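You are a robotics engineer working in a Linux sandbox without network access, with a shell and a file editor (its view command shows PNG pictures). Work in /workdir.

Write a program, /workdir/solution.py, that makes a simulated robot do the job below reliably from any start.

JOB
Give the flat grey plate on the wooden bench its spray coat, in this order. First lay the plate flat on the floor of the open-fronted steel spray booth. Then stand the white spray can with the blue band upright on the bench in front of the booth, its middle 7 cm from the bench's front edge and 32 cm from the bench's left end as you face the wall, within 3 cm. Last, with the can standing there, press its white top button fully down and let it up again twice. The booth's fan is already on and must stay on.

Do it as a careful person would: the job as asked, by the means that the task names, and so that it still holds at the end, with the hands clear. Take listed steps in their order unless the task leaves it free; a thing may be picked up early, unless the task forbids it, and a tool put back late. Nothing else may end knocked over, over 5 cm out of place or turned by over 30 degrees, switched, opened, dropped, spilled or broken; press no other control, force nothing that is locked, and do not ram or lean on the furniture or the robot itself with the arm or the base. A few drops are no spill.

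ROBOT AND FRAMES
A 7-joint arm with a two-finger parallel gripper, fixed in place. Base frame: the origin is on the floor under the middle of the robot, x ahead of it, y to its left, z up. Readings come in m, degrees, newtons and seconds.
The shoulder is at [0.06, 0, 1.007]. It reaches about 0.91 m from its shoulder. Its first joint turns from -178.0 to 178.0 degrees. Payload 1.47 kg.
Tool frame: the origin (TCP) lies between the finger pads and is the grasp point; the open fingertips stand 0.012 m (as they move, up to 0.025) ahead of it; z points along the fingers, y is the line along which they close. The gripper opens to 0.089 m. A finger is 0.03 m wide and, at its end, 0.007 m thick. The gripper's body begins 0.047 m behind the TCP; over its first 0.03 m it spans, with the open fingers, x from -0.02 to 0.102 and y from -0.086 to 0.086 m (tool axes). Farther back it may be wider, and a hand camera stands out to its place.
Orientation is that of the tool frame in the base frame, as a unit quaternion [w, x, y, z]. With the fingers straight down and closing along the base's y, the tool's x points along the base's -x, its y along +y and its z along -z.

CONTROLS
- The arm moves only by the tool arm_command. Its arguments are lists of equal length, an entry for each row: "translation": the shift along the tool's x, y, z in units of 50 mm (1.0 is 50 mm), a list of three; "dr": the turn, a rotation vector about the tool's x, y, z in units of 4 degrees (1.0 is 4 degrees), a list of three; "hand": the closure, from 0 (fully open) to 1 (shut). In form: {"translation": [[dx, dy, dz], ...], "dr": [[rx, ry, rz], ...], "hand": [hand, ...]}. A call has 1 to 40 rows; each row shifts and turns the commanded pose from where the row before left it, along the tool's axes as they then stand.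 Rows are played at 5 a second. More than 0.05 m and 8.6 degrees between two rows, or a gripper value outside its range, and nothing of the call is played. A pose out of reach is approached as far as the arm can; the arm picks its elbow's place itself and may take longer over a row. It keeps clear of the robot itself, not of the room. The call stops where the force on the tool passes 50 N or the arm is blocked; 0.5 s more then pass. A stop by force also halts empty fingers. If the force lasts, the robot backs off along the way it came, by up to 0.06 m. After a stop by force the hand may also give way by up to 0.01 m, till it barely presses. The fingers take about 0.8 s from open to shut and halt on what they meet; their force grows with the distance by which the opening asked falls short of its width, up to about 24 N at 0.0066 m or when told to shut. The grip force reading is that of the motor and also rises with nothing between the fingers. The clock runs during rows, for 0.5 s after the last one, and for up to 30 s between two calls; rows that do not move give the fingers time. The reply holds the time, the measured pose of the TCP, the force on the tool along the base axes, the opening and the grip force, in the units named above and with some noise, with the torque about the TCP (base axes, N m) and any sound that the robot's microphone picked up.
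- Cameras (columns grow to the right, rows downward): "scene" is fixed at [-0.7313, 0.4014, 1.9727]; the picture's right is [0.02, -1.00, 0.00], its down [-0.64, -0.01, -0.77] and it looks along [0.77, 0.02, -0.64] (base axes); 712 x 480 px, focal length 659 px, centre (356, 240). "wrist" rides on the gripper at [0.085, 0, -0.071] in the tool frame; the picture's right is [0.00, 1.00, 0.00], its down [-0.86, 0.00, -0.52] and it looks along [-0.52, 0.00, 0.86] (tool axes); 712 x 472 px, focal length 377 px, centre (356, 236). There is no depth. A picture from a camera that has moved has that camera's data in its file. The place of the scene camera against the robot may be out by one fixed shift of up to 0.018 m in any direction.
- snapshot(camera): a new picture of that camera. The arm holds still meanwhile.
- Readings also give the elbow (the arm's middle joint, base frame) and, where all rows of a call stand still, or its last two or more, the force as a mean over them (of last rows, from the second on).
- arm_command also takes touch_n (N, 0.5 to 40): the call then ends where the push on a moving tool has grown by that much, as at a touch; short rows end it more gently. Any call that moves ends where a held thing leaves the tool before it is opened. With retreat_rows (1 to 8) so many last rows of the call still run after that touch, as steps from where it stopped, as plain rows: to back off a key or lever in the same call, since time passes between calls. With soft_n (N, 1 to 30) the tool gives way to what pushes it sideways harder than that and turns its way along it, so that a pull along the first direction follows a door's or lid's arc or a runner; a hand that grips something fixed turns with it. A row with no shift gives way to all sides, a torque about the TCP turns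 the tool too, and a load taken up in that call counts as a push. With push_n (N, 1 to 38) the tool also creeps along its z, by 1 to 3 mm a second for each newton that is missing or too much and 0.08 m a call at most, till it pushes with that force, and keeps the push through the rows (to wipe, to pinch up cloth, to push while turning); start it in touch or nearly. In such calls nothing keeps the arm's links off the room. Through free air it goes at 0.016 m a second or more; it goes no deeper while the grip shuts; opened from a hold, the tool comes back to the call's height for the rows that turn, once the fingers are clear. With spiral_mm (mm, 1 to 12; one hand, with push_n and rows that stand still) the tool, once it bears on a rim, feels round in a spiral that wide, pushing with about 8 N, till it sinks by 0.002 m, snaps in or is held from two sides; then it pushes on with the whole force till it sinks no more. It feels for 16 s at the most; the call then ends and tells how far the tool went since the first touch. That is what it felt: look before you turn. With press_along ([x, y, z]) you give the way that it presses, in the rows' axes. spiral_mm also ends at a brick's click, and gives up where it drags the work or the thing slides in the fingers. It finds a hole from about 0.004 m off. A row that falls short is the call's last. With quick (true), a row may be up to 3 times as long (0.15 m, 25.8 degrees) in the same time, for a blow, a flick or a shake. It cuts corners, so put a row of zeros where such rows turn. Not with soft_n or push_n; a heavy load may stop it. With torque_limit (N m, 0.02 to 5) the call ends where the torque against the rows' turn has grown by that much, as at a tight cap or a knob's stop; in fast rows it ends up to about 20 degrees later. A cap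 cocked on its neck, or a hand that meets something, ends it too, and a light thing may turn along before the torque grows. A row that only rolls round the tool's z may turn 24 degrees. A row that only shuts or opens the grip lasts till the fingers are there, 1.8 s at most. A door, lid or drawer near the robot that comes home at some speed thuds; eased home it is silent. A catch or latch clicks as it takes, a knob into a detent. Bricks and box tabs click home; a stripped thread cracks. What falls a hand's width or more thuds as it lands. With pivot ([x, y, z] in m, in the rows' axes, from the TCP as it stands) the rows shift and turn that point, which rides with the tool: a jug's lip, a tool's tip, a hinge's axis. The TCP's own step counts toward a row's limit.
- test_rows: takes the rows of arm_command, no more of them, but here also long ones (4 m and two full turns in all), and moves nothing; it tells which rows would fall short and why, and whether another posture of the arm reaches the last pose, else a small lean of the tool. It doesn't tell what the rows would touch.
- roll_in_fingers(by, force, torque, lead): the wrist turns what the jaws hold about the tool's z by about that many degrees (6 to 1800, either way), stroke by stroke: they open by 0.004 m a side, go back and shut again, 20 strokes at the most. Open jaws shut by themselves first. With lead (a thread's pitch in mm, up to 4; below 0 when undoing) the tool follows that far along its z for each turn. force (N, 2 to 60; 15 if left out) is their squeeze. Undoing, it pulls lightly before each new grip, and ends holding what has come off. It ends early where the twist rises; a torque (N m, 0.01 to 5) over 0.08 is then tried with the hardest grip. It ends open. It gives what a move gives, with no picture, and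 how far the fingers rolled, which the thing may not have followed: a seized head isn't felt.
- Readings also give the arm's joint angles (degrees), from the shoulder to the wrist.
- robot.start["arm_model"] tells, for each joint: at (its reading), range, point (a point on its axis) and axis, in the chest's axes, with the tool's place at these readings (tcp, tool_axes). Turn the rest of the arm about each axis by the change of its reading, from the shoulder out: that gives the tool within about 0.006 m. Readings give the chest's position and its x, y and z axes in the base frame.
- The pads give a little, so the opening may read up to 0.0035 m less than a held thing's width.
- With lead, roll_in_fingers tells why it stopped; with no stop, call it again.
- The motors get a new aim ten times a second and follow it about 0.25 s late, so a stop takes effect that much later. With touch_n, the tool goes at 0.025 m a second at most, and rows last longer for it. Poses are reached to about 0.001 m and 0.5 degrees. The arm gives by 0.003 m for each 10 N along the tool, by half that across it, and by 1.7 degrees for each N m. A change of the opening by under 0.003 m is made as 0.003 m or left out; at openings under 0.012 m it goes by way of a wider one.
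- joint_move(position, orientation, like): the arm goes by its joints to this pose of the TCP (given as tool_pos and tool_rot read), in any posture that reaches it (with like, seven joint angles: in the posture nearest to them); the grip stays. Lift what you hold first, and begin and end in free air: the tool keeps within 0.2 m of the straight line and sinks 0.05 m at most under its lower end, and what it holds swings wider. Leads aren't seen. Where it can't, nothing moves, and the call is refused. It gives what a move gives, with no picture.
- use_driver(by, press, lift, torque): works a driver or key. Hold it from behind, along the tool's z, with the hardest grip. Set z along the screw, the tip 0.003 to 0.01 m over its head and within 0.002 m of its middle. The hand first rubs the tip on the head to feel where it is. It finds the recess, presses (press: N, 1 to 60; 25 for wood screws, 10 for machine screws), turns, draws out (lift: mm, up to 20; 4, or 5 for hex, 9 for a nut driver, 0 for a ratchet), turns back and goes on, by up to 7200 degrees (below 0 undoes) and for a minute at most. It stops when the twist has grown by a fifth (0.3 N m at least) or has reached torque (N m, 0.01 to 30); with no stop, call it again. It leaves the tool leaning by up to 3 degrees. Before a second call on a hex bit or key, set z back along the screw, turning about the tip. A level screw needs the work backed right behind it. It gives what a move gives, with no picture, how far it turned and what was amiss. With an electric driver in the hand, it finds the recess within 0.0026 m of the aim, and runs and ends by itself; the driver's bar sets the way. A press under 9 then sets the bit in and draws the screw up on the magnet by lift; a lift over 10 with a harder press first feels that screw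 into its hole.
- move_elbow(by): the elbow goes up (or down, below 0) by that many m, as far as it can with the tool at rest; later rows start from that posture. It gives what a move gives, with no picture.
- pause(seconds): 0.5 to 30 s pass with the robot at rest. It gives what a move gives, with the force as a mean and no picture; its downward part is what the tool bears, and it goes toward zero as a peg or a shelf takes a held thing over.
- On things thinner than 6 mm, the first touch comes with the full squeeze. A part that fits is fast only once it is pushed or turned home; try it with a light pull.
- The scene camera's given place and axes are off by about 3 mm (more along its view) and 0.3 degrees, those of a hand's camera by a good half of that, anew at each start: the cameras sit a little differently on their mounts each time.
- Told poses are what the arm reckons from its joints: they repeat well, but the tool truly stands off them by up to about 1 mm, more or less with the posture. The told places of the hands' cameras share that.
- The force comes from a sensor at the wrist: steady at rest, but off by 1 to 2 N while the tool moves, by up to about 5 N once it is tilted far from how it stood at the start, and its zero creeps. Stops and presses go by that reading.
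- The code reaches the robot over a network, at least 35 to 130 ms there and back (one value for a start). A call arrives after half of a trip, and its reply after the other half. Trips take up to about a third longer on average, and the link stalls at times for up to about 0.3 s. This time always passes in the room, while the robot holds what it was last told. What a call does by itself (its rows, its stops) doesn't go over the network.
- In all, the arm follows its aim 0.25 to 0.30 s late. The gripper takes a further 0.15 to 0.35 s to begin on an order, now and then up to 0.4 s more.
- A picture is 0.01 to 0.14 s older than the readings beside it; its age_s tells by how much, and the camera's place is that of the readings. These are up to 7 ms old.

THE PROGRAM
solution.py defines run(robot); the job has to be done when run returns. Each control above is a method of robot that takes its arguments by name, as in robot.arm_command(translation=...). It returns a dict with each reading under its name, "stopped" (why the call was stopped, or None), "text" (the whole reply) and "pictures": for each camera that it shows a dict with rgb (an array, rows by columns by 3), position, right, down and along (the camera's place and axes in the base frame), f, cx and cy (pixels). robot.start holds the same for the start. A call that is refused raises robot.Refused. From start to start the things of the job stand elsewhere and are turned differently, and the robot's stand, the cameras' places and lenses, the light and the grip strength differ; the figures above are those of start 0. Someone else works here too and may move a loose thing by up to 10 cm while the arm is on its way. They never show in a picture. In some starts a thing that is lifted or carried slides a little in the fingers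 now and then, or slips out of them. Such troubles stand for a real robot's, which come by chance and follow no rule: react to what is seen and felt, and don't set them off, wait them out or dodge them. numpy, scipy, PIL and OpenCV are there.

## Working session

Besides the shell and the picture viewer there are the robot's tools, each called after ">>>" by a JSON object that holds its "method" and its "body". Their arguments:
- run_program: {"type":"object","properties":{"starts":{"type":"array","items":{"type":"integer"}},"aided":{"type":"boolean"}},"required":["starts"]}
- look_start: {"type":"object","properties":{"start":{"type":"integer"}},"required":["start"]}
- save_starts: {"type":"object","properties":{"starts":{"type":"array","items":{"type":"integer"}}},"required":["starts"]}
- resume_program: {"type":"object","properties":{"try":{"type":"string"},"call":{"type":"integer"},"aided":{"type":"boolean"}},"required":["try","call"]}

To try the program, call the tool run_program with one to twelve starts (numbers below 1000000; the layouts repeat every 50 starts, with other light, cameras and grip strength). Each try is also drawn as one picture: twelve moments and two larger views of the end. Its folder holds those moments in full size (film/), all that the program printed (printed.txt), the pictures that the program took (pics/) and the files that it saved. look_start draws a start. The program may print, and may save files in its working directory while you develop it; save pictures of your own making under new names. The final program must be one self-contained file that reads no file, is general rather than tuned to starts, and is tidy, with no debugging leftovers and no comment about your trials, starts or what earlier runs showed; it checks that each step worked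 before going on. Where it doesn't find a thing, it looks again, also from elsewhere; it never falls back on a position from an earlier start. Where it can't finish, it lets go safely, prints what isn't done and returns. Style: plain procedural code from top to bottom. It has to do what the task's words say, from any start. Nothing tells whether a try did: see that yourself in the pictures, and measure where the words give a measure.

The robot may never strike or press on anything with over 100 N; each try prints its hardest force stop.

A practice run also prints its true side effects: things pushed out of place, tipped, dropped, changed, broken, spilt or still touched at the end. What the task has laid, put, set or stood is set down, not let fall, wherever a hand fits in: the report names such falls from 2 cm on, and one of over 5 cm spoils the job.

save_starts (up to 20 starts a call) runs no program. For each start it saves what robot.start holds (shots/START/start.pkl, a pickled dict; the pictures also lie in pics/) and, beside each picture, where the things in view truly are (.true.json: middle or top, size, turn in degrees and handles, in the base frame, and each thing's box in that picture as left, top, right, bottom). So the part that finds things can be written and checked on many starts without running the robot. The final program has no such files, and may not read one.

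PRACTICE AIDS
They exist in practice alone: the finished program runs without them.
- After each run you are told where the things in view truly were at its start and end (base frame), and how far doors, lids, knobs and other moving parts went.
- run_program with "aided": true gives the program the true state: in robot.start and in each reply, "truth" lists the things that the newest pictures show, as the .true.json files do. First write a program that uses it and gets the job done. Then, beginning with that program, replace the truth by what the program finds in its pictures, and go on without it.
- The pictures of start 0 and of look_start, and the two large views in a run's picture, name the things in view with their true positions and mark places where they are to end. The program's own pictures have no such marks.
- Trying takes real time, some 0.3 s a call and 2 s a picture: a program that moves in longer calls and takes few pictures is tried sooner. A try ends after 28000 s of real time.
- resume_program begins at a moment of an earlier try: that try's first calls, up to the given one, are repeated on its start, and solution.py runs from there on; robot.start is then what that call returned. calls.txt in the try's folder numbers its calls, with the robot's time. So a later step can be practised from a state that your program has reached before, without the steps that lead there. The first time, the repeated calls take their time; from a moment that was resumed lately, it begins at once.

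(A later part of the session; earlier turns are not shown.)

```bash
cd /workdir/dev; wc -l *.py; cat p1_head.py; cat p2_arm.py
```

```text
    94 aid1.py
    15 canov.py
    38 common.py
    12 crop.py
    64 dbg.py
    35 diag.py
    20 emu.py
    97 fake.py
    16 kin0.py
     8 kin1.py
     7 lay.py
    12 lay2.py
     8 lib.py
    20 logs.py
    19 ov.py
   112 p1_head.py
   305 p2_arm.py
   245 p2_old.py
   316 p3_see.py
   304 p4_job.py
     8 sheet.py
    21 sph.py
    33 stats.py
    14 t_bench.py
    20 t_can.py
    17 t_dbg.py
    24 t_fing.py
    16 t_log.py
    22 t_ov.py
  1036 whole.py
    39 x_jm.py
    12 x_ref.py
    39 xbase.py
  3048 total
"""Give the grey plate its spray coat: plate into the booth, can onto its spot, two presses.

All places are in the bench frame: the origin is the front left corner of the bench top,
u runs along the front edge, v toward the wall, z up. A tool pose is
[u, v, z, yaw, lean]: the fingers close along a level line, the camera side of the
hand faces yaw (degrees from u), and the fingers lean that way by lean degrees.
A station is a pose followed by the seven joint angles that reach it.
"""
from types import SimpleNamespace

import cv2
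import numpy as np
from scipy.optimize import least_squares
from scipy.sparse.csgraph import dijkstra
from scipy.spatial.transform import Rotation

# The furniture, as boxes (low corner, high corner).
BENCH_HEIGHT = 0.90
BENCH = ((0.0, 0.0, -0.04), (1.30, 0.61, 0.0))
BOOTH = ((0.07, 0.18, 0.0), (0.57, 0.58, 0.394))
CABINET = ((0.80, 0.24, 0.0), (1.22, 0.56, 0.37))
BOOTH_ROOF = ((0.07, 0.18, 0.39), (0.57, 0.58, 0.394))
WALL = ((-1.0, 0.62, 0.0), (1.6, 0.7, 1.0))
BOOTH_FLOOR = 0.004
FURNITURE_EDGES = [
    ((0, 0, -0.002), (1.30, 0, -0.002)), ((0, 0, 0), (0, 0.3, 0)), ((1.30, 0, 0), (1.30, 0.3, 0)),
    ((0.07, 0.18, 0.002), (0.57, 0.18, 0.002)), ((0.07, 0.18, 0), (0.07, 0.18, 0.3)),
    ((0.57, 0.18, 0), (0.57, 0.18, 0.3)), ((0.57, 0.18, 0), (0.57, 0.5, 0)),
    ((0.80, 0.24, 0), (1.22, 0.24, 0)), ((0.80, 0.24, 0), (0.80, 0.5, 0)),
]
# Warmth, yellowness and brightness of each kind of surface: three means, then three spreads.
SURFACE_LOOKS = np.array([
    (0.55, 1.00, 0.45, 0.18, 0.05, 0.20),   # anything else
    (0.63, 1.03, 0.74, 0.06, 0.03, 0.14),   # wood
    (0.22, 1.04, 0.33, 0.12, 0.04, 0.18),   # inside of the booth
    (0.45, 1.04, 0.43, 0.20, 0.05, 0.15),   # outside of the booth
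    (0.28, 1.02, 0.72, 0.15, 0.03, 0.22),   # cabinet
    (0.72, 1.13, 0.70, 0.06, 0.04, 0.18),   # wall
])
FIXTURES = [
    ((-0.02, 0.0, -0.9), (1.32, 0.61, 0.0)),      # bench
    ((0.07, 0.18, 0.0), (0.075, 0.6, 0.4)),       # booth, left wall
    ((0.565, 0.18, 0.0), (0.57, 0.6, 0.4)),       # booth, right wall
    ((0.07, 0.18, 0.388), (0.57, 0.6, 2.0)),      # booth, roof and all above it
    ((0.18, 0.165, 0.39), (0.45, 0.3, 0.5)),      # fan panel
    ((0.36, 0.135, 0.41), (0.44, 0.2, 0.47)),     # fan switch
    ((0.797, 0.218, 0.0), (1.22, 0.6, 2.0)),      # cabinet with its door and button
    ((1.13, 0.14, 0.14), (1.21, 0.3, 0.32)),      # cabinet handle
    ((-1.0, 0.54, -0.9), (2.0, 1.0, 2.0)),        # wall
    ((-1.0, -2.0, -0.9), (-0.06, 1.0, 2.0)),      # neighbours on the left
    ((1.36, -2.0, -0.9), (2.0, 1.0, 2.0)),        # neighbours on the right
]

# The things of the job and where they go.
PLATE_LENGTH, PLATE_WIDTH, PLATE_HEIGHT, PLATE_BEVEL = 0.130, 0.085, 0.008, 0.003
CAN_RADIUS, BAND_LOW, BAND_HIGH, CAN_SHOULDER = 0.033, 0.124, 0.150, 0.161
NECK_RADIUS, NECK_HEIGHT = 0.014, 0.184
BUTTON_RADIUS, BUTTON_TOP, BUTTON_TRAVEL = 0.008, 0.204, 0.004
PLATE_SPOT = np.array([0.33, 0.355])
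CAN_SPOT = np.array([0.32, 0.07])
PLATE_ZONE = np.array([(0.18, 0.26), (0.46, 0.46)])
PARKING_PLACES = np.array([(0.09, 0.085), (0.19, 0.075), (0.685, 0.27), (0.95, 0.08)])
SURVEY_STOPS = np.array([(0.25, 0.08), (0.6, 0.08), (0.95, 0.08)])
CARRY_HEIGHT = 0.017
PLATE_LOOK_HEIGHT = 0.035
TRIES = 10

# The arm: each link's offset and twist, how readings become angles, and the joints' ranges.
LINK_OFFSETS = np.array([(0, 0, 0), (0, 0, 0), (0, -0.293, 0), (0.0525, 0, 0),
                         (0.0775, -0.3425, 0), (0, 0, 0), (0.076, 0.097, 0)])
LINK_TWISTS = Rotation.from_euler("x", [[0], [-90], [90], [90], [90], [90], [-90]], degrees=True).as_matrix()
JOINT_SIGNS = np.array([1, 1, 1, -1, 1, 1, 1])
JOINT_ZEROS = np.array([0, 0, 0, 180, 0, 0, 0])
JOINT_LOW = np.array([-168, -95, -168, 30, -168, 15, -168])
JOINT_HIGH = np.array([168, 95, 168, 166, 168, 165, 168])
FLANGE_TO_TCP = 0.15
SHOULDER_AHEAD = 0.06
MAST = [((-0.10, 0.17, 0.7), (-0.10, 0.17, 1.5), 0.025)]
MAST += [((-0.07, y, 1.51), (-0.07, y, 1.51), 0.052) for y in (0.115, 0.17, 0.225)]
OPEN_GAP, TIP_OPEN, TIP_SHUT = 0.0888, 0.012, 0.025
OPEN, PLATE_CLOSURE, CAN_CLOSURE, SHUT = 0.0, 0.15, 0.40, 1.0
WIDE_DETOURS = (-0.12, -0.32, 0.0, -60, -25), (0.12, 0.08, 0.25, 60, 15)
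NARROW_DETOURS = (-0.05, -0.06, -0.03, -20, -12), (0.05, 0.04, 0.04, 20, 12)

# Balls that cover the arm from the elbow on: link (7 is the tool), middle, radius.
ARM_BALLS = [
    (2, (0.0525, 0, 0), 0.06), (3, (0, 0, 0.06), 0.062), (3, (0.06, -0.06, 0.045), 0.058),
    (3, (0.0775, -0.13, 0), 0.055), (4, (0, 0, -0.16), 0.052), (4, (0, -0.03, -0.11), 0.048),
    (4, (0, -0.05, -0.055), 0.042), (4, (0, -0.05, 0), 0.048), (5, (0, 0, 0), 0.052),
    (5, (0.04, 0, 0), 0.054), (5, (0.076, 0, 0), 0.05), (5, (0.076, 0.05, 0), 0.046),
    (7, (0, 0, -0.16), 0.05), (7, (0, 0, -0.12), 0.042), (7, (0, 0.025, -0.08), 0.032),
    (7, (0, -0.025, -0.08), 0.032), (7, (0, 0.064, -0.055), 0.022), (7, (0, -0.064, -0.055), 0.022),
    (7, (0.087, 0, -0.078), 0.026), (7, (0.06, 0, -0.11), 0.018), (7, (-0.042, 0, -0.10), 0.024),
]
FINGER_BALLS = [(7, (0, 0.047, -0.003), 0.017), (7, (0, -0.047, -0.003), 0.017)]

# The hand camera in the tool frame, the open fingers' inner edges, and the pixels that a finger hides.
CAMERA_PLACE = np.array([0.085, 0, -0.071])
CAMERA_AXES = np.array([(0, 1, 0), (-0.856, 0, -0.517), (-0.517, 0, 0.856)])
FINGER_EDGES = [((0.012, 0.0444, 0.010), (-0.010, 0.0444, 0.010)),
                ((-0.0137, 0.0444, 0.004), (-0.0137, 0.0444, -0.014)),
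                ((0.016, 0.047, 0.009), (0.016, 0.051, 0.009))]
FINGER_OUTLINE = np.array([(152, 54), (192, 54), (285, 185), (356, 210), (356, 240), (150, 240), (128, 135)])

cell = SimpleNamespace()
rng = np.random.default_rng(0)


class Trouble(Exception):
    """A step did not work out."""


# ---------------------------------------------------------------- geometry and planning

def wrap(angle, period=360):
    return (angle + period / 2) % period - period / 2


def heading(yaw):
    return np.array([np.cos(np.radians(yaw)), np.sin(np.radians(yaw)), 0.0])


def tool_axes(pose):
    pose = np.asarray(pose, float)
    angles = np.stack([pose[..., 3], -pose[..., 4], np.full(pose.shape[:-1], 180.0)], -1)
    return Rotation.from_euler("ZYX", angles, degrees=True).as_matrix()


def shifted(pose, along=0.0, up=0.0):
    """The pose moved along its fingers and upward."""
    return np.r_[pose[:3] + along * tool_axes(pose)[:, 2] + (0, 0, up), pose[3:]]


def set_bench(corner, yaw):
    """Place the bench frame in the robot's base frame."""
    cell.origin, cell.yaw = np.array([corner[0], corner[1], BENCH_HEIGHT]), yaw
    cell.axes = Rotation.from_euler("z", yaw, degrees=True).as_matrix()
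    cell.shoulder = to_bench(np.array(cell.reading["chest position"]) + (SHOULDER_AHEAD, 0, 0))


def to_bench(point):
    return (np.asarray(point, float) - cell.origin) @ cell.axes


def bearing(point):
    """The direction from the shoulder to a point."""
    return np.degrees(np.arctan2(point[1] - cell.shoulder[1], point[0] - cell.shoulder[0]))


def tool_frame():
    w, x, y, z = cell.reading["tool_rot"]
    return to_bench(cell.reading["tool_pos"]), cell.axes.T @ Rotation.from_quat([x, y, z, w]).as_matrix()


def tool_pose():
    """The measured pose, its yaw counted the way the last joint is wound."""
    place, axes = tool_frame()
    yaw = np.degrees(np.arctan2(axes[0, 1], -axes[1, 1]))
    lean = np.degrees(np.arctan2(axes[2, 0], -axes[2, 2]))
    wound = bearing(place) - cell.reading["joint angles"][6]
    return np.r_[place, wound + wrap(yaw - wound), lean]


def link_frames(joints):
    """Origins and axes of the seven links and the tool, for many postures at once."""
    angles = np.radians(JOINT_ZEROS + JOINT_SIGNS * joints)
    spin = np.zeros(joints.shape + (3, 3))
    spin[..., 0, 0] = spin[..., 1, 1] = np.cos(angles)
    spin[..., 1, 0] = np.sin(angles)
    spin[..., 0, 1] = -spin[..., 1, 0]
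    spin[..., 2, 2] = 1
    origin, axes = np.tile(cell.shoulder, (len(joints), 1)), cell.axes.T
    origins, frames = [], []
    for k in range(7):
        origin = origin + axes @ LINK_OFFSETS[k]
        axes = axes @ LINK_TWISTS[k] @ spin[:, k]
        origins.append(origin)
        frames.append(axes)
    return np.stack(origins + [origin + FLANGE_TO_TCP * axes[:, :, 2]], 1), np.stack(frames + [axes], 1)


def follow(joints, poses, rounds):
    """The postures that reach the poses with the least joint motion, and by how much they miss."""
    wanted = tool_axes(poses)
    for _ in range(rounds):
        origins, frames = link_frames(joints)
        turn = Rotation.from_matrix(wanted @ frames[:, 7].transpose(0, 2, 1)).as_rotvec()
        error = np.hstack([poses[:, :3] - origins[:, 7], turn])
        axes = frames[:, :7, :, 2] * JOINT_SIGNS[:, None]
        rates = np.concatenate([np.cross(axes, origins[:, 7:] - origins[:, :7]), axes], 2)
        gram = rates.transpose(0, 2, 1) @ rates + 1e-4 * np.eye(6)
        step = np.degrees(rates @ np.linalg.solve(gram, error[..., None]))[..., 0]
        joints = joints + step / np.maximum(1, np.abs(step).max(1, keepdims=True) / 25)
    return joints, np.linalg.norm(error[:, :3], axis=1) + 0.2 * np.linalg.norm(turn, axis=1)


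def clearance(joints, things, load=()):
    """The least distance from the arm and its load to the room, for many postures.

    Things are rounded boxes (low corner, high corner, radius); the load is a list of balls.
    """
    origins, frames = link_frames(joints)
    links, middles, radii = (np.array(column) for column in zip(*ARM_BALLS, *FINGER_BALLS, *load))
    points = origins[:, links] + np.einsum("nbij,bj->nbi", frames[:, links], middles)
    robot = [(to_bench(low), to_bench(high), radius) for low, high, radius in MAST]
    robot.append((cell.shoulder - (0, 0, 1), cell.shoulder, 0.07))
    solids = [(*box, 0.0) for box in FIXTURES] + robot + list(things)
    low, high, rounding = (np.array(column) for column in zip(*solids))
    outside = np.maximum(np.maximum(low - points[:, :, None], points[:, :, None] - high), 0)
    gaps = np.sqrt(np.einsum("nbsi,nbsi->nbs", outside, outside)) - rounding - radii[:, None]
    gaps[:, len(ARM_BALLS):, 0] = 1.0  # fingers and load may come down to the bench
    return gaps.min((1, 2))


def joint_room(joints):
    return np.minimum(joints - JOINT_LOW, JOINT_HIGH - joints).min(1)


def strain(joints, miss, things, load=(), least_gap=0.007):
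    """How cramped postures are, by clearance, joint room and elbow height; infinite where unusable."""
    gap, room = clearance(joints, things, load), joint_room(joints)
    elbow_rise = link_frames(joints)[0][:, 3, 2] - cell.shoulder[2]
    shunned = [(15 - np.abs(joints - posture).max(1)) / 3 for posture in cell.refused]
    tightness = (np.maximum(0.05 - gap, 0) / 0.022) ** 2
    shortfalls = np.maximum([tightness, (22 - room) / 15, (0.15 - elbow_rise) / 0.15, *shunned], 0)
    return np.where((gap > least_gap) & (room > 0) & (miss < 0.002), (shortfalls ** 2).sum(0), np.inf)


def slide(joints, firsts, lasts, things, least_gap=0.007):
    """The greatest strain on short straight moves in rows, where the arm places its elbow itself."""
    worst = np.zeros(len(joints))
    for share in (0.25, 0.5, 0.75, 1):
        joints, miss = follow(joints, firsts + share * (lasts - firsts), 3)
        worst = np.maximum(worst, strain(joints, miss, things, least_gap=least_gap))
    return worst


def swing_elbow(joints):
    return joints + rng.normal(0, (35, 0, 30, 0, 15, 0, 15), joints.shape)


def goals_at(poses, dislikes, things, load=(), then=None, variety=0.8):
    """Stations of low cost at the poses, with the elbow in various places, and their costs.

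    then gives, for each pose, the end of the straight move that is to follow, and the things to mind on it.
    """
    poses = np.array(poses, float)
    wrists = poses[:, :3] - 0.25 * tool_axes(poses)[:, :, 2]
    out = bearing(poses.T) + wrap(bearing(wrists.T) - bearing(poses.T))
    joints = np.tile([0.0, -10, 0, 110, 0, 80, 0], (len(poses), 1))
    joints[:, 0], joints[:, 6] = wrap(out + cell.yaw), out - poses[:, 3]
    joints = follow(joints, poses, 14)[0]
    which = np.tile(np.arange(len(poses)), max(10, 600 // len(poses)))
    joints, miss = follow(swing_elbow(joints[which]), poses[which], 9)
    costs = strain(joints, miss, things, load)
    if then is not None:
        costs = np.maximum(costs, slide(joints, poses[which], np.array(then[0])[which], then[1]))
    costs += np.array(dislikes)[which]
    best = np.argsort(costs + rng.uniform(0, variety, len(costs)))[:40]
    best = best[np.isfinite(costs[best])]
    return np.c_[poses[which], joints][best], costs[best]


def leg_length(step):
    """The length of a step between stations, with turns of the tool and the joints counted as way."""
    way = np.linalg.norm(step[..., :3], axis=-1) + 0.0015 * np.abs(step[..., 3:5]).sum(-1)
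    return np.maximum(way, 0.003 * np.abs(step[..., 5:]).max(-1))


def make_leg(first, last, things, load, least_gap):
    """Closely spaced stations on the straight line between two stations, and the cost of that way."""
    count = int(leg_length(last - first) / 0.022) + 1
    stations = np.linspace(first, last, count + 1)
    stations[:, 5:], miss = follow(stations[:, 5:], stations[:, :5], 5)
    steps = leg_length(np.diff(stations, axis=0))
    cost = steps @ (1 + strain(stations[1:, 5:], miss[1:], things, load, least_gap)) + 0.05
    return stations[1:], cost if steps.max() < 0.04 else np.inf


def scatter(stations, spread, load):
    """Stations at random detours from the given ones; a load stays level and over the bench."""
    count = len(stations)
    detours = rng.uniform(*spread, (count, 5)) * (rng.random((count, 5)) < (0.5, 0.8, 0.6, 0.5, 0.4))
    vias = np.c_[stations[:, :5] + detours * ((1, 1, 0, 1, 0) if load else 1), stations[:, 5:]]
    if load:
        vias[:, 1] = np.maximum(vias[:, 1], rng.uniform(0.04, 0.09, count))
    vias[::2, 5:] = swing_elbow(vias[::2, 5:])
    vias[:, 5:], miss = follow(vias[:, 5:], vias[:, :5], 9)
    return vias[miss < 0.002]


def search_route(here, vias, goals, goal_costs, things, load):
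    """The cost and the stations of a cheap way over the vias to one of the goals.

    Legs are tested as they are needed, and the longer the search takes, the shorter the legs it tries.
    """
    least_gap = min(0.007, clearance(here[None, 5:], things, load)[0] - 0.002)
    nodes = np.vstack([here, goals, vias])
    strains = np.r_[0, strain(nodes[1:, 5:], 0, things, load)]
    nodes, strains = nodes[np.isfinite(strains)], strains[np.isfinite(strains)]
    lengths = leg_length(nodes[:, None] - nodes)
    hopes = lengths * (1.2 + (strains[:, None] + strains) / 2) + 0.05
    known, tested, legs = np.full(hopes.shape, np.inf), np.zeros(hopes.shape, bool), {}
    for turn in range(150):
        settle = turn >= 50 and np.isfinite(dijkstra(known, indices=0)[1:len(goals) + 1].min())
        guesses = np.where(tested | settle, known, hopes + (1 + turn / 4) * lengths ** 2)
        totals, before = dijkstra(guesses, indices=0, return_predecessors=True)
        totals = totals[1:len(goals) + 1] + goal_costs
        if not np.isfinite(totals.min()):
            break
        path = [1 + totals.argmin()]
        while path[0]:
            path.insert(0, before[path[0]])
        pairs = list(zip(path, path[1:]))
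        if all(tested[pair] for pair in pairs):
            return totals.min(), np.vstack([legs[pair] for pair in pairs])
        for pair in set(pairs) - set(legs):
            tested[pair] = True
            legs[pair], known[pair] = make_leg(*nodes[list(pair)], things, load, least_gap)
    return np.inf, []


def plan_route(poses, dislikes, things, load=(), then=None):
    """Stations up to the best of the poses that can be reached; none if there is no free way."""
    here = np.r_[tool_pose(), cell.reading["joint angles"]]
    for variety in (0.8, 3, 10, 30):
        goals, costs = goals_at(poses, dislikes, things, load, then, variety)
        if not len(goals):
            continue
        shares = rng.uniform(-0.3, 1.3, (700, 1)) + rng.normal(0, 0.25, (700, 1)) * (np.arange(12) >= 3)
        vias = scatter(here + (rng.choice(goals, 700) - here) * shares.clip(0, 1), WIDE_DETOURS, load)
        best = search_route(here, vias, goals, costs, things, load)
        if not len(best[1]):
            continue
        for _ in range(3):
            vias = np.vstack([best[1], scatter(rng.choice(np.vstack([here, best[1]]), 250), NARROW_DETOURS, load)])
            best = min(best, search_route(here, vias, goals, costs, things, load), key=lambda found: found[0])
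        return best[1]
    return []


def next_stop(route, things):
    """How many stations of the route the arm can cover in one short, free move of its joints."""
    joints = np.array(cell.reading["joint angles"])
    for count in range(min(len(route), 7), 1, -1):
        if clearance(np.linspace(joints, route[count - 1, 5:], 2 * count), things).min() > 0.03:
            return count
    return 1


# ---------------------------------------------------------------- moving

def play(keys, step, turn, **options):
    """Move through key poses in rows of at most step metres and turn degrees; return why it stopped."""
    last, (place, axes) = tool_pose(), tool_frame()
    shifts, turns = [], []
    for key in keys:
        change = key - last
        count = int(max(np.linalg.norm(change[:3]) / step, np.linalg.norm(change[3:]) / turn)) + 1
        for k in range(1, count + 1):
            pose = last + change * k / count
            shifts.append(((pose[:3] - place) @ axes / 0.05).tolist())
            turns.append((Rotation.from_matrix(axes.T @ tool_axes(pose)).as_rotvec(degrees=True) / 4).tolist())
            place, axes = pose[:3], tool_axes(pose)
        last = key
    shifts.append([0.0] * 3)
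    turns.append([0.0] * 3)
    for k in range(0, len(shifts), 40):
        cell.reading = cell.robot.arm_command(translation=shifts[k:k + 40], dr=turns[k:k + 40],
                                              hand=[cell.hand] * len(shifts[k:k + 40]), **options)
        if cell.reading["stopped"] or "out of reach" in cell.reading["text"]:
            return cell.reading["stopped"] or "out of reach"
    return None


def set_hand(closure):
    cell.hand = closure
    cell.reading = cell.robot.arm_command(translation=[[0, 0, 0]] * 5, dr=[[0, 0, 0]] * 5, hand=[closure] * 5)


def resting_force():
    cell.reading = cell.robot.pause(seconds=0.5)
    return np.array(cell.reading["wrist_force"])


def slide_to(pose, things):
    """Move straight to a nearby pose if the way is free; say whether the hand got there."""
    free = slide(np.array([cell.reading["joint angles"]]), tool_pose()[None], pose[None], things, 0.002)
    return np.isfinite(free[0]) and not play([pose], 0.012, 4)


def hop(station):
    """Go by the joints to a nearby station; return why it stopped. A refused posture is shunned from then on."""
    x, y, z, w = Rotation.from_matrix(cell.axes @ tool_axes(station[:5])).as_quat().tolist()
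    try:
        cell.reading = cell.robot.joint_move(position=(cell.origin + cell.axes @ station[:3]).tolist(),
                                             orientation=[w, x, y, z], like=station[5:].tolist())
    except cell.robot.Refused as refusal:
        cell.refused.append(station[5:])
        return str(refusal)
    return cell.reading["stopped"]


def travel(poses, dislikes, things, then=None):
    """Take the empty hand on a free route to the best of the poses, and return that one."""
    for _ in range(5):
        route = plan_route(poses, dislikes, things, then=then)
        while len(route):
            count = next_stop(route, things)
            if hop(route[count - 1]):
                break
            if count == len(route):
                return route[-1, :5]
            route = route[count:]
    raise Trouble("the hand found no free way")
```

```bash
cd /workdir/dev; cat p3_see.py
```

```text
# ---------------------------------------------------------------- pictures

def make_view(picture, on_hand):
    """A smoothed picture with its camera, and a mask of what the fingers leave free."""
    image = cv2.GaussianBlur(np.asarray(picture["rgb"], np.float32), (0, 0), 0.9)
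    free = np.pad(np.ones(np.array(image.shape[:2]) - 6, np.float32), 3)
    if on_hand:
        for side in (-1, 1):
            cv2.fillPoly(free, [np.int32(FINGER_OUTLINE * (side, 1) + (picture["cx"], picture["cy"]))], 0)
    return SimpleNamespace(image=image, free=free, on_hand=on_hand, f=picture["f"],
                           centre=np.array([picture["cx"], picture["cy"]]) - 0.5,
                           place=np.array(picture["position"]),
                           axes=np.array([picture["right"], picture["down"], picture["along"]]))


def look(camera="wrist"):
    return make_view(cell.robot.snapshot(camera=camera)["pictures"][camera], camera == "wrist")


def eye(view):
    return to_bench(view.place + view.on_hand * cell.camera_shift @ view.axes)


def project(view, points):
    local = (points - eye(view)) @ (view.axes @ cell.axes).T
    return view.centre + view.f * local[..., :2] / np.maximum(local[..., 2:], 1e-4)


def sample(image, pixels):
    """The image at a table of pixels; zero outside it."""
    return cv2.remap(image, np.float32(pixels.clip(-99, 9999)), None, cv2.INTER_LINEAR)


def warmth(colours):
    """0 for grey, about 0.6 for wood, below 0 for blue."""
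    return 1 - (colours[..., 2] + 4) / (colours[..., 0] + 4)


def box_entry(start, ray, box):
    """How far along the rays they enter a box (infinite where they miss), and through which axis."""
    ray = np.where(np.abs(ray) < 1e-6, 1e-6, ray)
    ends = [[(corner[k] - start[..., k]) / ray[..., k] for corner in box] for k in range(3)]
    near = [np.minimum(*pair) for pair in ends]
    enter = np.maximum(np.maximum(near[0], near[1]), near[2])
    leave = np.minimum(np.minimum(np.maximum(*ends[0]), np.maximum(*ends[1])), np.maximum(*ends[2]))
    return np.where((enter < leave) & (enter > 0), enter, np.inf), near[1] == enter


def in_sight(view, points):
    """Which of a table of points show in the view, past the fingers, the booth's walls and the cabinet."""
    seen = sample(view.free, project(view, points)) > 0.99
    for box in (*FIXTURES[1:3], BOOTH_ROOF, CABINET):
        seen &= box_entry(eye(view), points - eye(view), box)[0] > 0.97
    return seen


def fit_outline(outline, guess, views, reaches, slack, tint=0):
    """Pull an outline onto the edges in the views.

    outline(values, view) gives points, their tangents and which of them show. reaches are the
    search widths in pixels, slack is how far each value may stray at small cost, and tint
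    gives edges of colour that much more weight than edges of brightness.
    Returns the values, the share of the shown points that lie on an edge, and how many show.
    """
    guess, values = np.array(guess, float), np.array(guess, float)

    def misfit(trial):
        parts = [((project(view, outline(trial, view)[0][used]) - edges) * normals).sum(1)
                 for view, used, edges, normals in matches]
        return np.concatenate(parts + [(trial - guess) / slack])

    for reach in reaches:
        matches, shown_count = [], 0
        for view in views:
            points, tangents, shown = outline(values, view)
            pixels = project(view, points)
            normals = (project(view, points + 1e-3 * tangents) - pixels)[:, ::-1] * (1, -1)
            normals /= np.linalg.norm(normals, axis=1, keepdims=True) + 1e-9
            steps = np.arange(-reach - 2, reach + 3)
            lines = pixels[:, None] + steps[:, None] * normals[:, None]
            strips = sum(sample(view.image, lines + k * normals[:, None, ::-1] * (1, -1)) for k in (-2, 0, 2))
            strips = np.log(strips / 3 + 20)
            strips += tint * (strips - strips.mean(2, keepdims=True))
            slope = np.linalg.norm(strips[:, 2:] - strips[:, :-2], axis=2)
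            peak = 1 + (slope[:, 1:-1] * (1 - 0.4 * (steps[2:-2] / reach) ** 2)).argmax(1)
            left, top, right = (slope[np.arange(len(peak)), peak + k] for k in (-1, 0, 1))
            offset = steps[peak + 1] + (0.5 * (right - left) / np.maximum(2 * top - left - right, 1e-6)).clip(-1, 1)
            used = shown & (top > 0.05) & (top >= left) & (top >= right)
            matches.append((view, used, (pixels + offset[:, None] * normals)[used], normals[used]))
            shown_count += shown.sum()
        values = least_squares(misfit, values, x_scale=slack, loss="cauchy", f_scale=max(1, reach / 6)).x
    on_edge = np.sum(np.abs(misfit(values)[:-len(values)]) < 2)
    return values, on_edge / max(shown_count, 1), shown_count


def line_points(lines, spacing):
    """Points along straight lines, and their tangents."""
    points, tangents = [], []
    for first, last in np.array(lines, float):
        length = np.linalg.norm(last - first)
        count = int(round(length / spacing))
        points.append(first + np.outer((np.arange(count) + 0.5) / count, last - first))
        tangents.append(np.tile((last - first) / length, (count, 1)))
    return np.vstack(points), np.vstack(tangents)


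def peaks(scores, places, count, apart):
    """The indices of the best scores that lie apart from each other."""
    scores, found = scores.copy(), []
    for _ in range(count):
        found.append(scores.argmax())
        scores[np.linalg.norm(places - places[found[-1]], axis=1) < apart] = -np.inf
    return found


# ---------------------------------------------------------------- finding the bench

def surface_odds(view, spacing):
    """Rays through a grid of pixels, and the log odds that each shows each kind of surface."""
    rows, columns = np.nonzero(view.free[spacing // 2::spacing, spacing // 2::spacing])
    pixels = np.stack([columns, rows], 1) * spacing + spacing // 2
    colours = cv2.blur(view.image, (5, 5))[pixels[:, 1], pixels[:, 0]]
    warm = warmth(colours)
    looks = np.stack([warm, (colours[:, 1] + 4) / (colours[:, 0] + 4) + 0.45 * warm, colours[:, 0] / 255], 1)
    means, spreads = SURFACE_LOOKS[:, None, :3], SURFACE_LOOKS[:, None, 3:]
    density = np.exp(-0.5 * (((looks - means) / spreads) ** 2).sum(2)) / spreads.prod(2)
    rays = np.c_[(pixels - view.centre) / view.f, np.ones(len(pixels))] @ view.axes
    return rays, np.log(density + 15)


def bench_scores(samples, yaw, shoulders):
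    """How well the colours agree with the bench at one yaw, for many places of the shoulder beside it."""
    axes = Rotation.from_euler("z", yaw, degrees=True).as_matrix()
    foot = np.array(cell.reading["chest position"]) * (1, 1, 0) + (SHOULDER_AHEAD, 0, BENCH_HEIGHT)
    scores = np.zeros(len(shoulders))
    for view, (rays, odds) in samples:
        start, rays = np.float32(shoulders + (view.place - foot) @ axes)[:, None], np.float32(rays @ axes)
        nearest = np.full((len(shoulders), len(rays)), np.inf, np.float32)
        gain = np.broadcast_to(odds[0], nearest.shape)
        for box, front, rest in ((BENCH, 1, 1), (BOOTH, 2, 3), (CABINET, 4, 4), (WALL, 5, 5)):
            distance, by_front = box_entry(start, rays, box)
            gain = np.where(distance < nearest, np.where(by_front, odds[front], odds[rest]), gain)
            nearest = np.minimum(nearest, distance)
        scores += gain.mean(1)
    return [(score, yaw, place, foot - axes @ place) for score, place in zip(scores, shoulders)]


def guess_bench(views):
    """Search all places and turns of the bench for the one that explains the views' colours best."""
    samples = [(view, surface_odds(view, 28)) for view in views]
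    places = np.mgrid[0:1.3:0.05, -0.65:-0.1:0.05, 0:1].reshape(3, -1).T
    tops = [max(bench_scores(samples, yaw, places), key=lambda top: top[0]) for yaw in range(0, 360, 6)]
    samples = [(view, surface_odds(view, 12)) for view in views]
    around = np.mgrid[-2:3, -2:3, 0:1].reshape(3, -1).T
    tops = sorted(tops, key=lambda top: -top[0])[:3]
    for step, turn in ((0.025, 3), (0.012, 1.5), (0.006, 0.7)):
        tops = [max((top for k in range(-2, 3) for top in bench_scores(samples, yaw + k * turn, place + step * around)),
                    key=lambda top: top[0]) for _, yaw, place, _ in tops]
    _, yaw, _, corner = max(tops, key=lambda top: top[0])
    set_bench(corner, yaw)


def fit_bench(views):
    """Refine the bench frame on the edges of the bench, the booth and the cabinet; say if they fit."""
    points, tangents = line_points(FURNITURE_EDGES, 0.012)
    shown = {id(view): in_sight(view, points[None])[0] for view in views}

    def outline(values, view):
        turn = Rotation.from_euler("z", values[2], degrees=True).as_matrix()
        return points @ turn.T + (values[0], values[1], 0), tangents, shown[id(view)]

    (du, dv, turn), share, count = fit_outline(outline, (0, 0, 0), views, (16, 10, 6, 4), np.array([0.03, 0.03, 3]))
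    set_bench(cell.origin + cell.axes @ (du, dv, 0), cell.yaw + turn)
    return share > 0.5 and count > 50


def calibrate_camera(views):
    """Find how the hand camera sits on its mount from where the open fingers show."""
    points, tangents = line_points([np.array(line) * (1, side, 1) for line in FINGER_EDGES for side in (-1, 1)], 0.002)

    def outline(values, view):
        to_room = view.axes @ cell.axes
        local = (points - CAMERA_PLACE) @ CAMERA_AXES.T - values
        return eye(view) + local @ to_room, tangents @ CAMERA_AXES.T @ to_room, np.ones(len(points), bool)

    shift, share, _ = fit_outline(outline, (0, 0, 0), views, (18, 8, 4), np.full(3, 0.003))
    if share > 0.5:
        cell.camera_shift = shift
    return share > 0.5


# ---------------------------------------------------------------- finding the things

def can_outline(foot, view):
    """The rims of the button, the neck, the shoulder and the band, and the can's two flanks."""
    toward = eye(view) - foot
    angles = np.arctan2(toward[1], toward[0]) + np.radians(np.arange(0, 360, 10))
    rings = [(BUTTON_TOP - 0.001, BUTTON_RADIUS), (NECK_HEIGHT, NECK_RADIUS),
             (CAN_SHOULDER, CAN_RADIUS), (BAND_LOW, CAN_RADIUS)]
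    flank = np.arccos(min(1.0, CAN_RADIUS / np.hypot(*toward[:2])))
    spots = [(height, radius, angle) for height, radius in rings for angle in angles]
    spots += [(height, CAN_RADIUS, angles[0] + side * flank) for height in np.arange(0.02, 0.15, 0.01) for side in (-1, 1)]
    height, radius, angle = np.array(spots).T
    points = np.stack([radius * np.cos(angle), radius * np.sin(angle), height], 1)
    tangents = np.stack([-np.sin(angle), np.cos(angle), 0 * angle], 1)
    on_flank = np.arange(len(spots)) >= len(rings) * len(angles)
    tangents[on_flank] = (0, 0, 1)
    shown = sample(view.free, project(view, foot + points)[None])[0] > 0.99
    shown &= (height > CAN_SHOULDER - 0.002) | (np.hypot(*toward[:2]) > 2 * CAN_RADIUS)
    for level, width in rings[:3] + [(0.194, BUTTON_RADIUS), (0.1725, 0.0235)]:
        crossing = points + (toward - points) * ((level - height) / (toward[2] - height))[:, None]
        shown &= (level <= height) | (np.hypot(*crossing[:, :2].T) > width - 0.0003)
    return foot + points, tangents, shown


def can_ring(view, feet, height, radius, angles):
    """The colours on a ring round each of many supposed cans, at angles from the side that faces the camera."""
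    angles = np.arctan2(*(eye(view) - feet)[:, 1::-1].T)[:, None] + np.radians(angles)
    ring = np.stack([radius * np.cos(angles), radius * np.sin(angles), np.full(angles.shape, height)], 2)
    return sample(view.image, project(view, feet[:, None] + ring))


def band_scores(view, feet):
    """How well a blue band of the right height shows over each foot."""
    heights = (BAND_LOW - 0.012, BAND_LOW + 0.005, BAND_HIGH - 0.005, BAND_HIGH + 0.01)
    colours = np.array([can_ring(view, feet, height, CAN_RADIUS, np.arange(-60, 61, 15)) for height in heights])
    return (-1, 1, 1, -1) @ (colours[..., 2] > 1.15 * colours[..., :2].max(3) + 4).mean(2)


def neck_scores(view, feet, margin):
    """How well a white neck on a darker shoulder shows over each foot."""
    around = np.arange(0, 360, 20)
    white = np.minimum(can_ring(view, feet, BUTTON_TOP, 0.003, around),
                       can_ring(view, feet, NECK_HEIGHT, NECK_RADIUS - margin, around))
    dark = can_ring(view, feet, NECK_HEIGHT - margin, NECK_RADIUS + margin, around)
    return np.log((white[..., 2] + 30) / (dark[..., 2] + 30)).mean(1)


def find_can(view, expected=None):
    """The middle of the upright can's foot, or None. It shows by its blue band or its white top."""
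    feet = np.mgrid[0:1.3:0.005, -0.03:0.42:0.005, 0.004:1].reshape(3, -1).T
    feet = feet[in_sight(view, (feet + (0, 0, NECK_HEIGHT))[:, None])[:, 0]]
    if not len(feet):
        return None
    band, neck = band_scores(view, feet), neck_scores(view, feet, 0.004)
    guesses = [feet[k] for k in peaks(band, feet, 2, 0.03) if band[k] > 0.5]
    for k in peaks(neck, feet, 4 * view.on_hand, 0.02):
        nearby = feet[k] + 0.001 * np.mgrid[-6:7, -6:7, 0:1].reshape(3, -1).T
        guesses.append(nearby[neck_scores(view, nearby, 0.0015).argmax()])
    if expected is not None:
        guesses.append(np.r_[expected[:2], 0.004])
    fits = []
    for foot in guesses:
        reach = int(np.clip(0.005 * view.f / np.linalg.norm(eye(view) - foot - (0, 0, NECK_HEIGHT)), 4, 12))
        slack = np.array([0.01, 0.01, 0.003 if view.on_hand else 0.0002])
        fits.append(fit_outline(can_outline, foot, [view], (reach, reach // 2 + 2, 4), slack))
    fits = [fit for fit in fits if fit[1] > 0.55 and fit[2] > 50 and -0.012 < fit[0][2] < 0.025]
    return max(fits, key=lambda fit: fit[1] * fit[2])[0] if fits else None


def plate_outline(plate, view):
    """The four bevelled sides of the plate [u, v, z, yaw], each where it stands out farthest in the view."""
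    axes = np.array([heading(plate[3]), heading(plate[3] + 90), (0, 0, 1)])
    corners = np.array([(1, 1, 0), (-1, 1, 0), (-1, -1, 0), (1, -1, 0)]) * (PLATE_LENGTH / 2, PLATE_WIDTH / 2, 0)
    points, tangents = line_points(list(zip(corners, np.roll(corners, -1, 0))), 0.005)
    points, tangents = plate[:3] + points @ axes, tangents @ axes
    inward = np.cross((0, 0, 1), tangents)
    insets = np.array([1, 0, 0, 1]) * PLATE_BEVEL
    heights = np.array([0, PLATE_BEVEL, PLATE_HEIGHT - PLATE_BEVEL, PLATE_HEIGHT])
    toward = eye(view) - points
    outermost = (((toward * inward).sum(1, keepdims=True) - insets) / (toward[:, 2:] - heights)).argmax(1)
    points += insets[outermost, None] * inward + heights[outermost, None] * (0, 0, 1)
    return points, tangents, sample(view.free, project(view, points)[None])[0] > 0.99


def fit_plate(view, guess):
    reach = int(np.clip(0.005 * view.f / np.linalg.norm(eye(view) - guess[:3]), 4, 24))
    slack = np.array([0.01, 0.01, 0.001 if view.on_hand else 0.0002, 5])
    return fit_outline(plate_outline, guess, [view], (reach, reach // 2 + 2, 4), slack, tint=2)


def find_plate(view, expected=None):
    """The flat plate as [u, v, z, yaw], or None: a grey rectangle of its size with four sharp sides."""
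    step, middle = 0.0025, np.array([0.65, 0.25, PLATE_HEIGHT / 2])
    points = middle + step * np.stack(np.meshgrid(np.arange(-270, 270), np.arange(-130, 130), [0]), -1)[:, :, 0]
    colours, seen = sample(view.image, project(view, points)), np.float32(in_sight(view, points))
    grey = np.float32((np.abs(warmth(colours) - 0.15) < 0.3) & (colours[..., 2] > 35))
    top_view = np.dstack([np.log(colours + 20), seen, grey])
    length, width = round(PLATE_LENGTH / step), round(PLATE_WIDTH / step)
    if not seen.any():
        return None
    found = []
    for yaw in range(0, 180, 5):
        turn = np.array([heading(yaw)[:2], heading(yaw + 90)[:2]])
        cells = np.argwhere(seen)[::7, ::-1] @ turn.T
        first, size = cells.min(0) - length // 2, np.int32(np.ptp(cells, axis=0)) + length
        turned = cv2.warpAffine(top_view, np.c_[turn, -first], tuple(size.tolist()))
        sides = []
        for axis, span, half in ((0, length, width // 2), (1, width, length // 2)):
            before, after = np.roll(turned, 1, axis), np.roll(turned, -1, axis)
            jump = (after - before)[..., :3] * (before[..., 3:4] * after[..., 3:4] > 0.99)
            jump = np.linalg.norm(cv2.blur(jump, (span // 2, 1) if axis == 0 else (1, span // 2)), axis=2)
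            jump = np.sqrt(np.minimum(jump, 0.5))
            sides += [np.roll(jump, (a * half, b * span // 4), (axis, 1 - axis)) for a in (-1, 1) for b in (-1, 1)]
        score = np.mean(sides, 0) * cv2.blur(turned[..., 4] * turned[..., 3], (length - 4, width - 4))
        row, column = np.unravel_index(score.argmax(), score.shape)
        place = points[0, 0, :2] + step * (first + (column, row)) @ turn
        found.append((score.max(), *place, 0.0, yaw))
    found = np.array(found)
    fits = [fit_plate(view, found[k, 1:]) for k in peaks(found[:, 0], found[:, 1:] * (1, 1, 0, 0.002), 3, 0.02)]
    fits = [fit for fit in fits if fit[1] > 0.6 and fit[2] > 50 and -0.008 < fit[0][2] < 0.015]
    return max(fits, key=lambda fit: fit[1] * fit[2])[0] if fits else None
```

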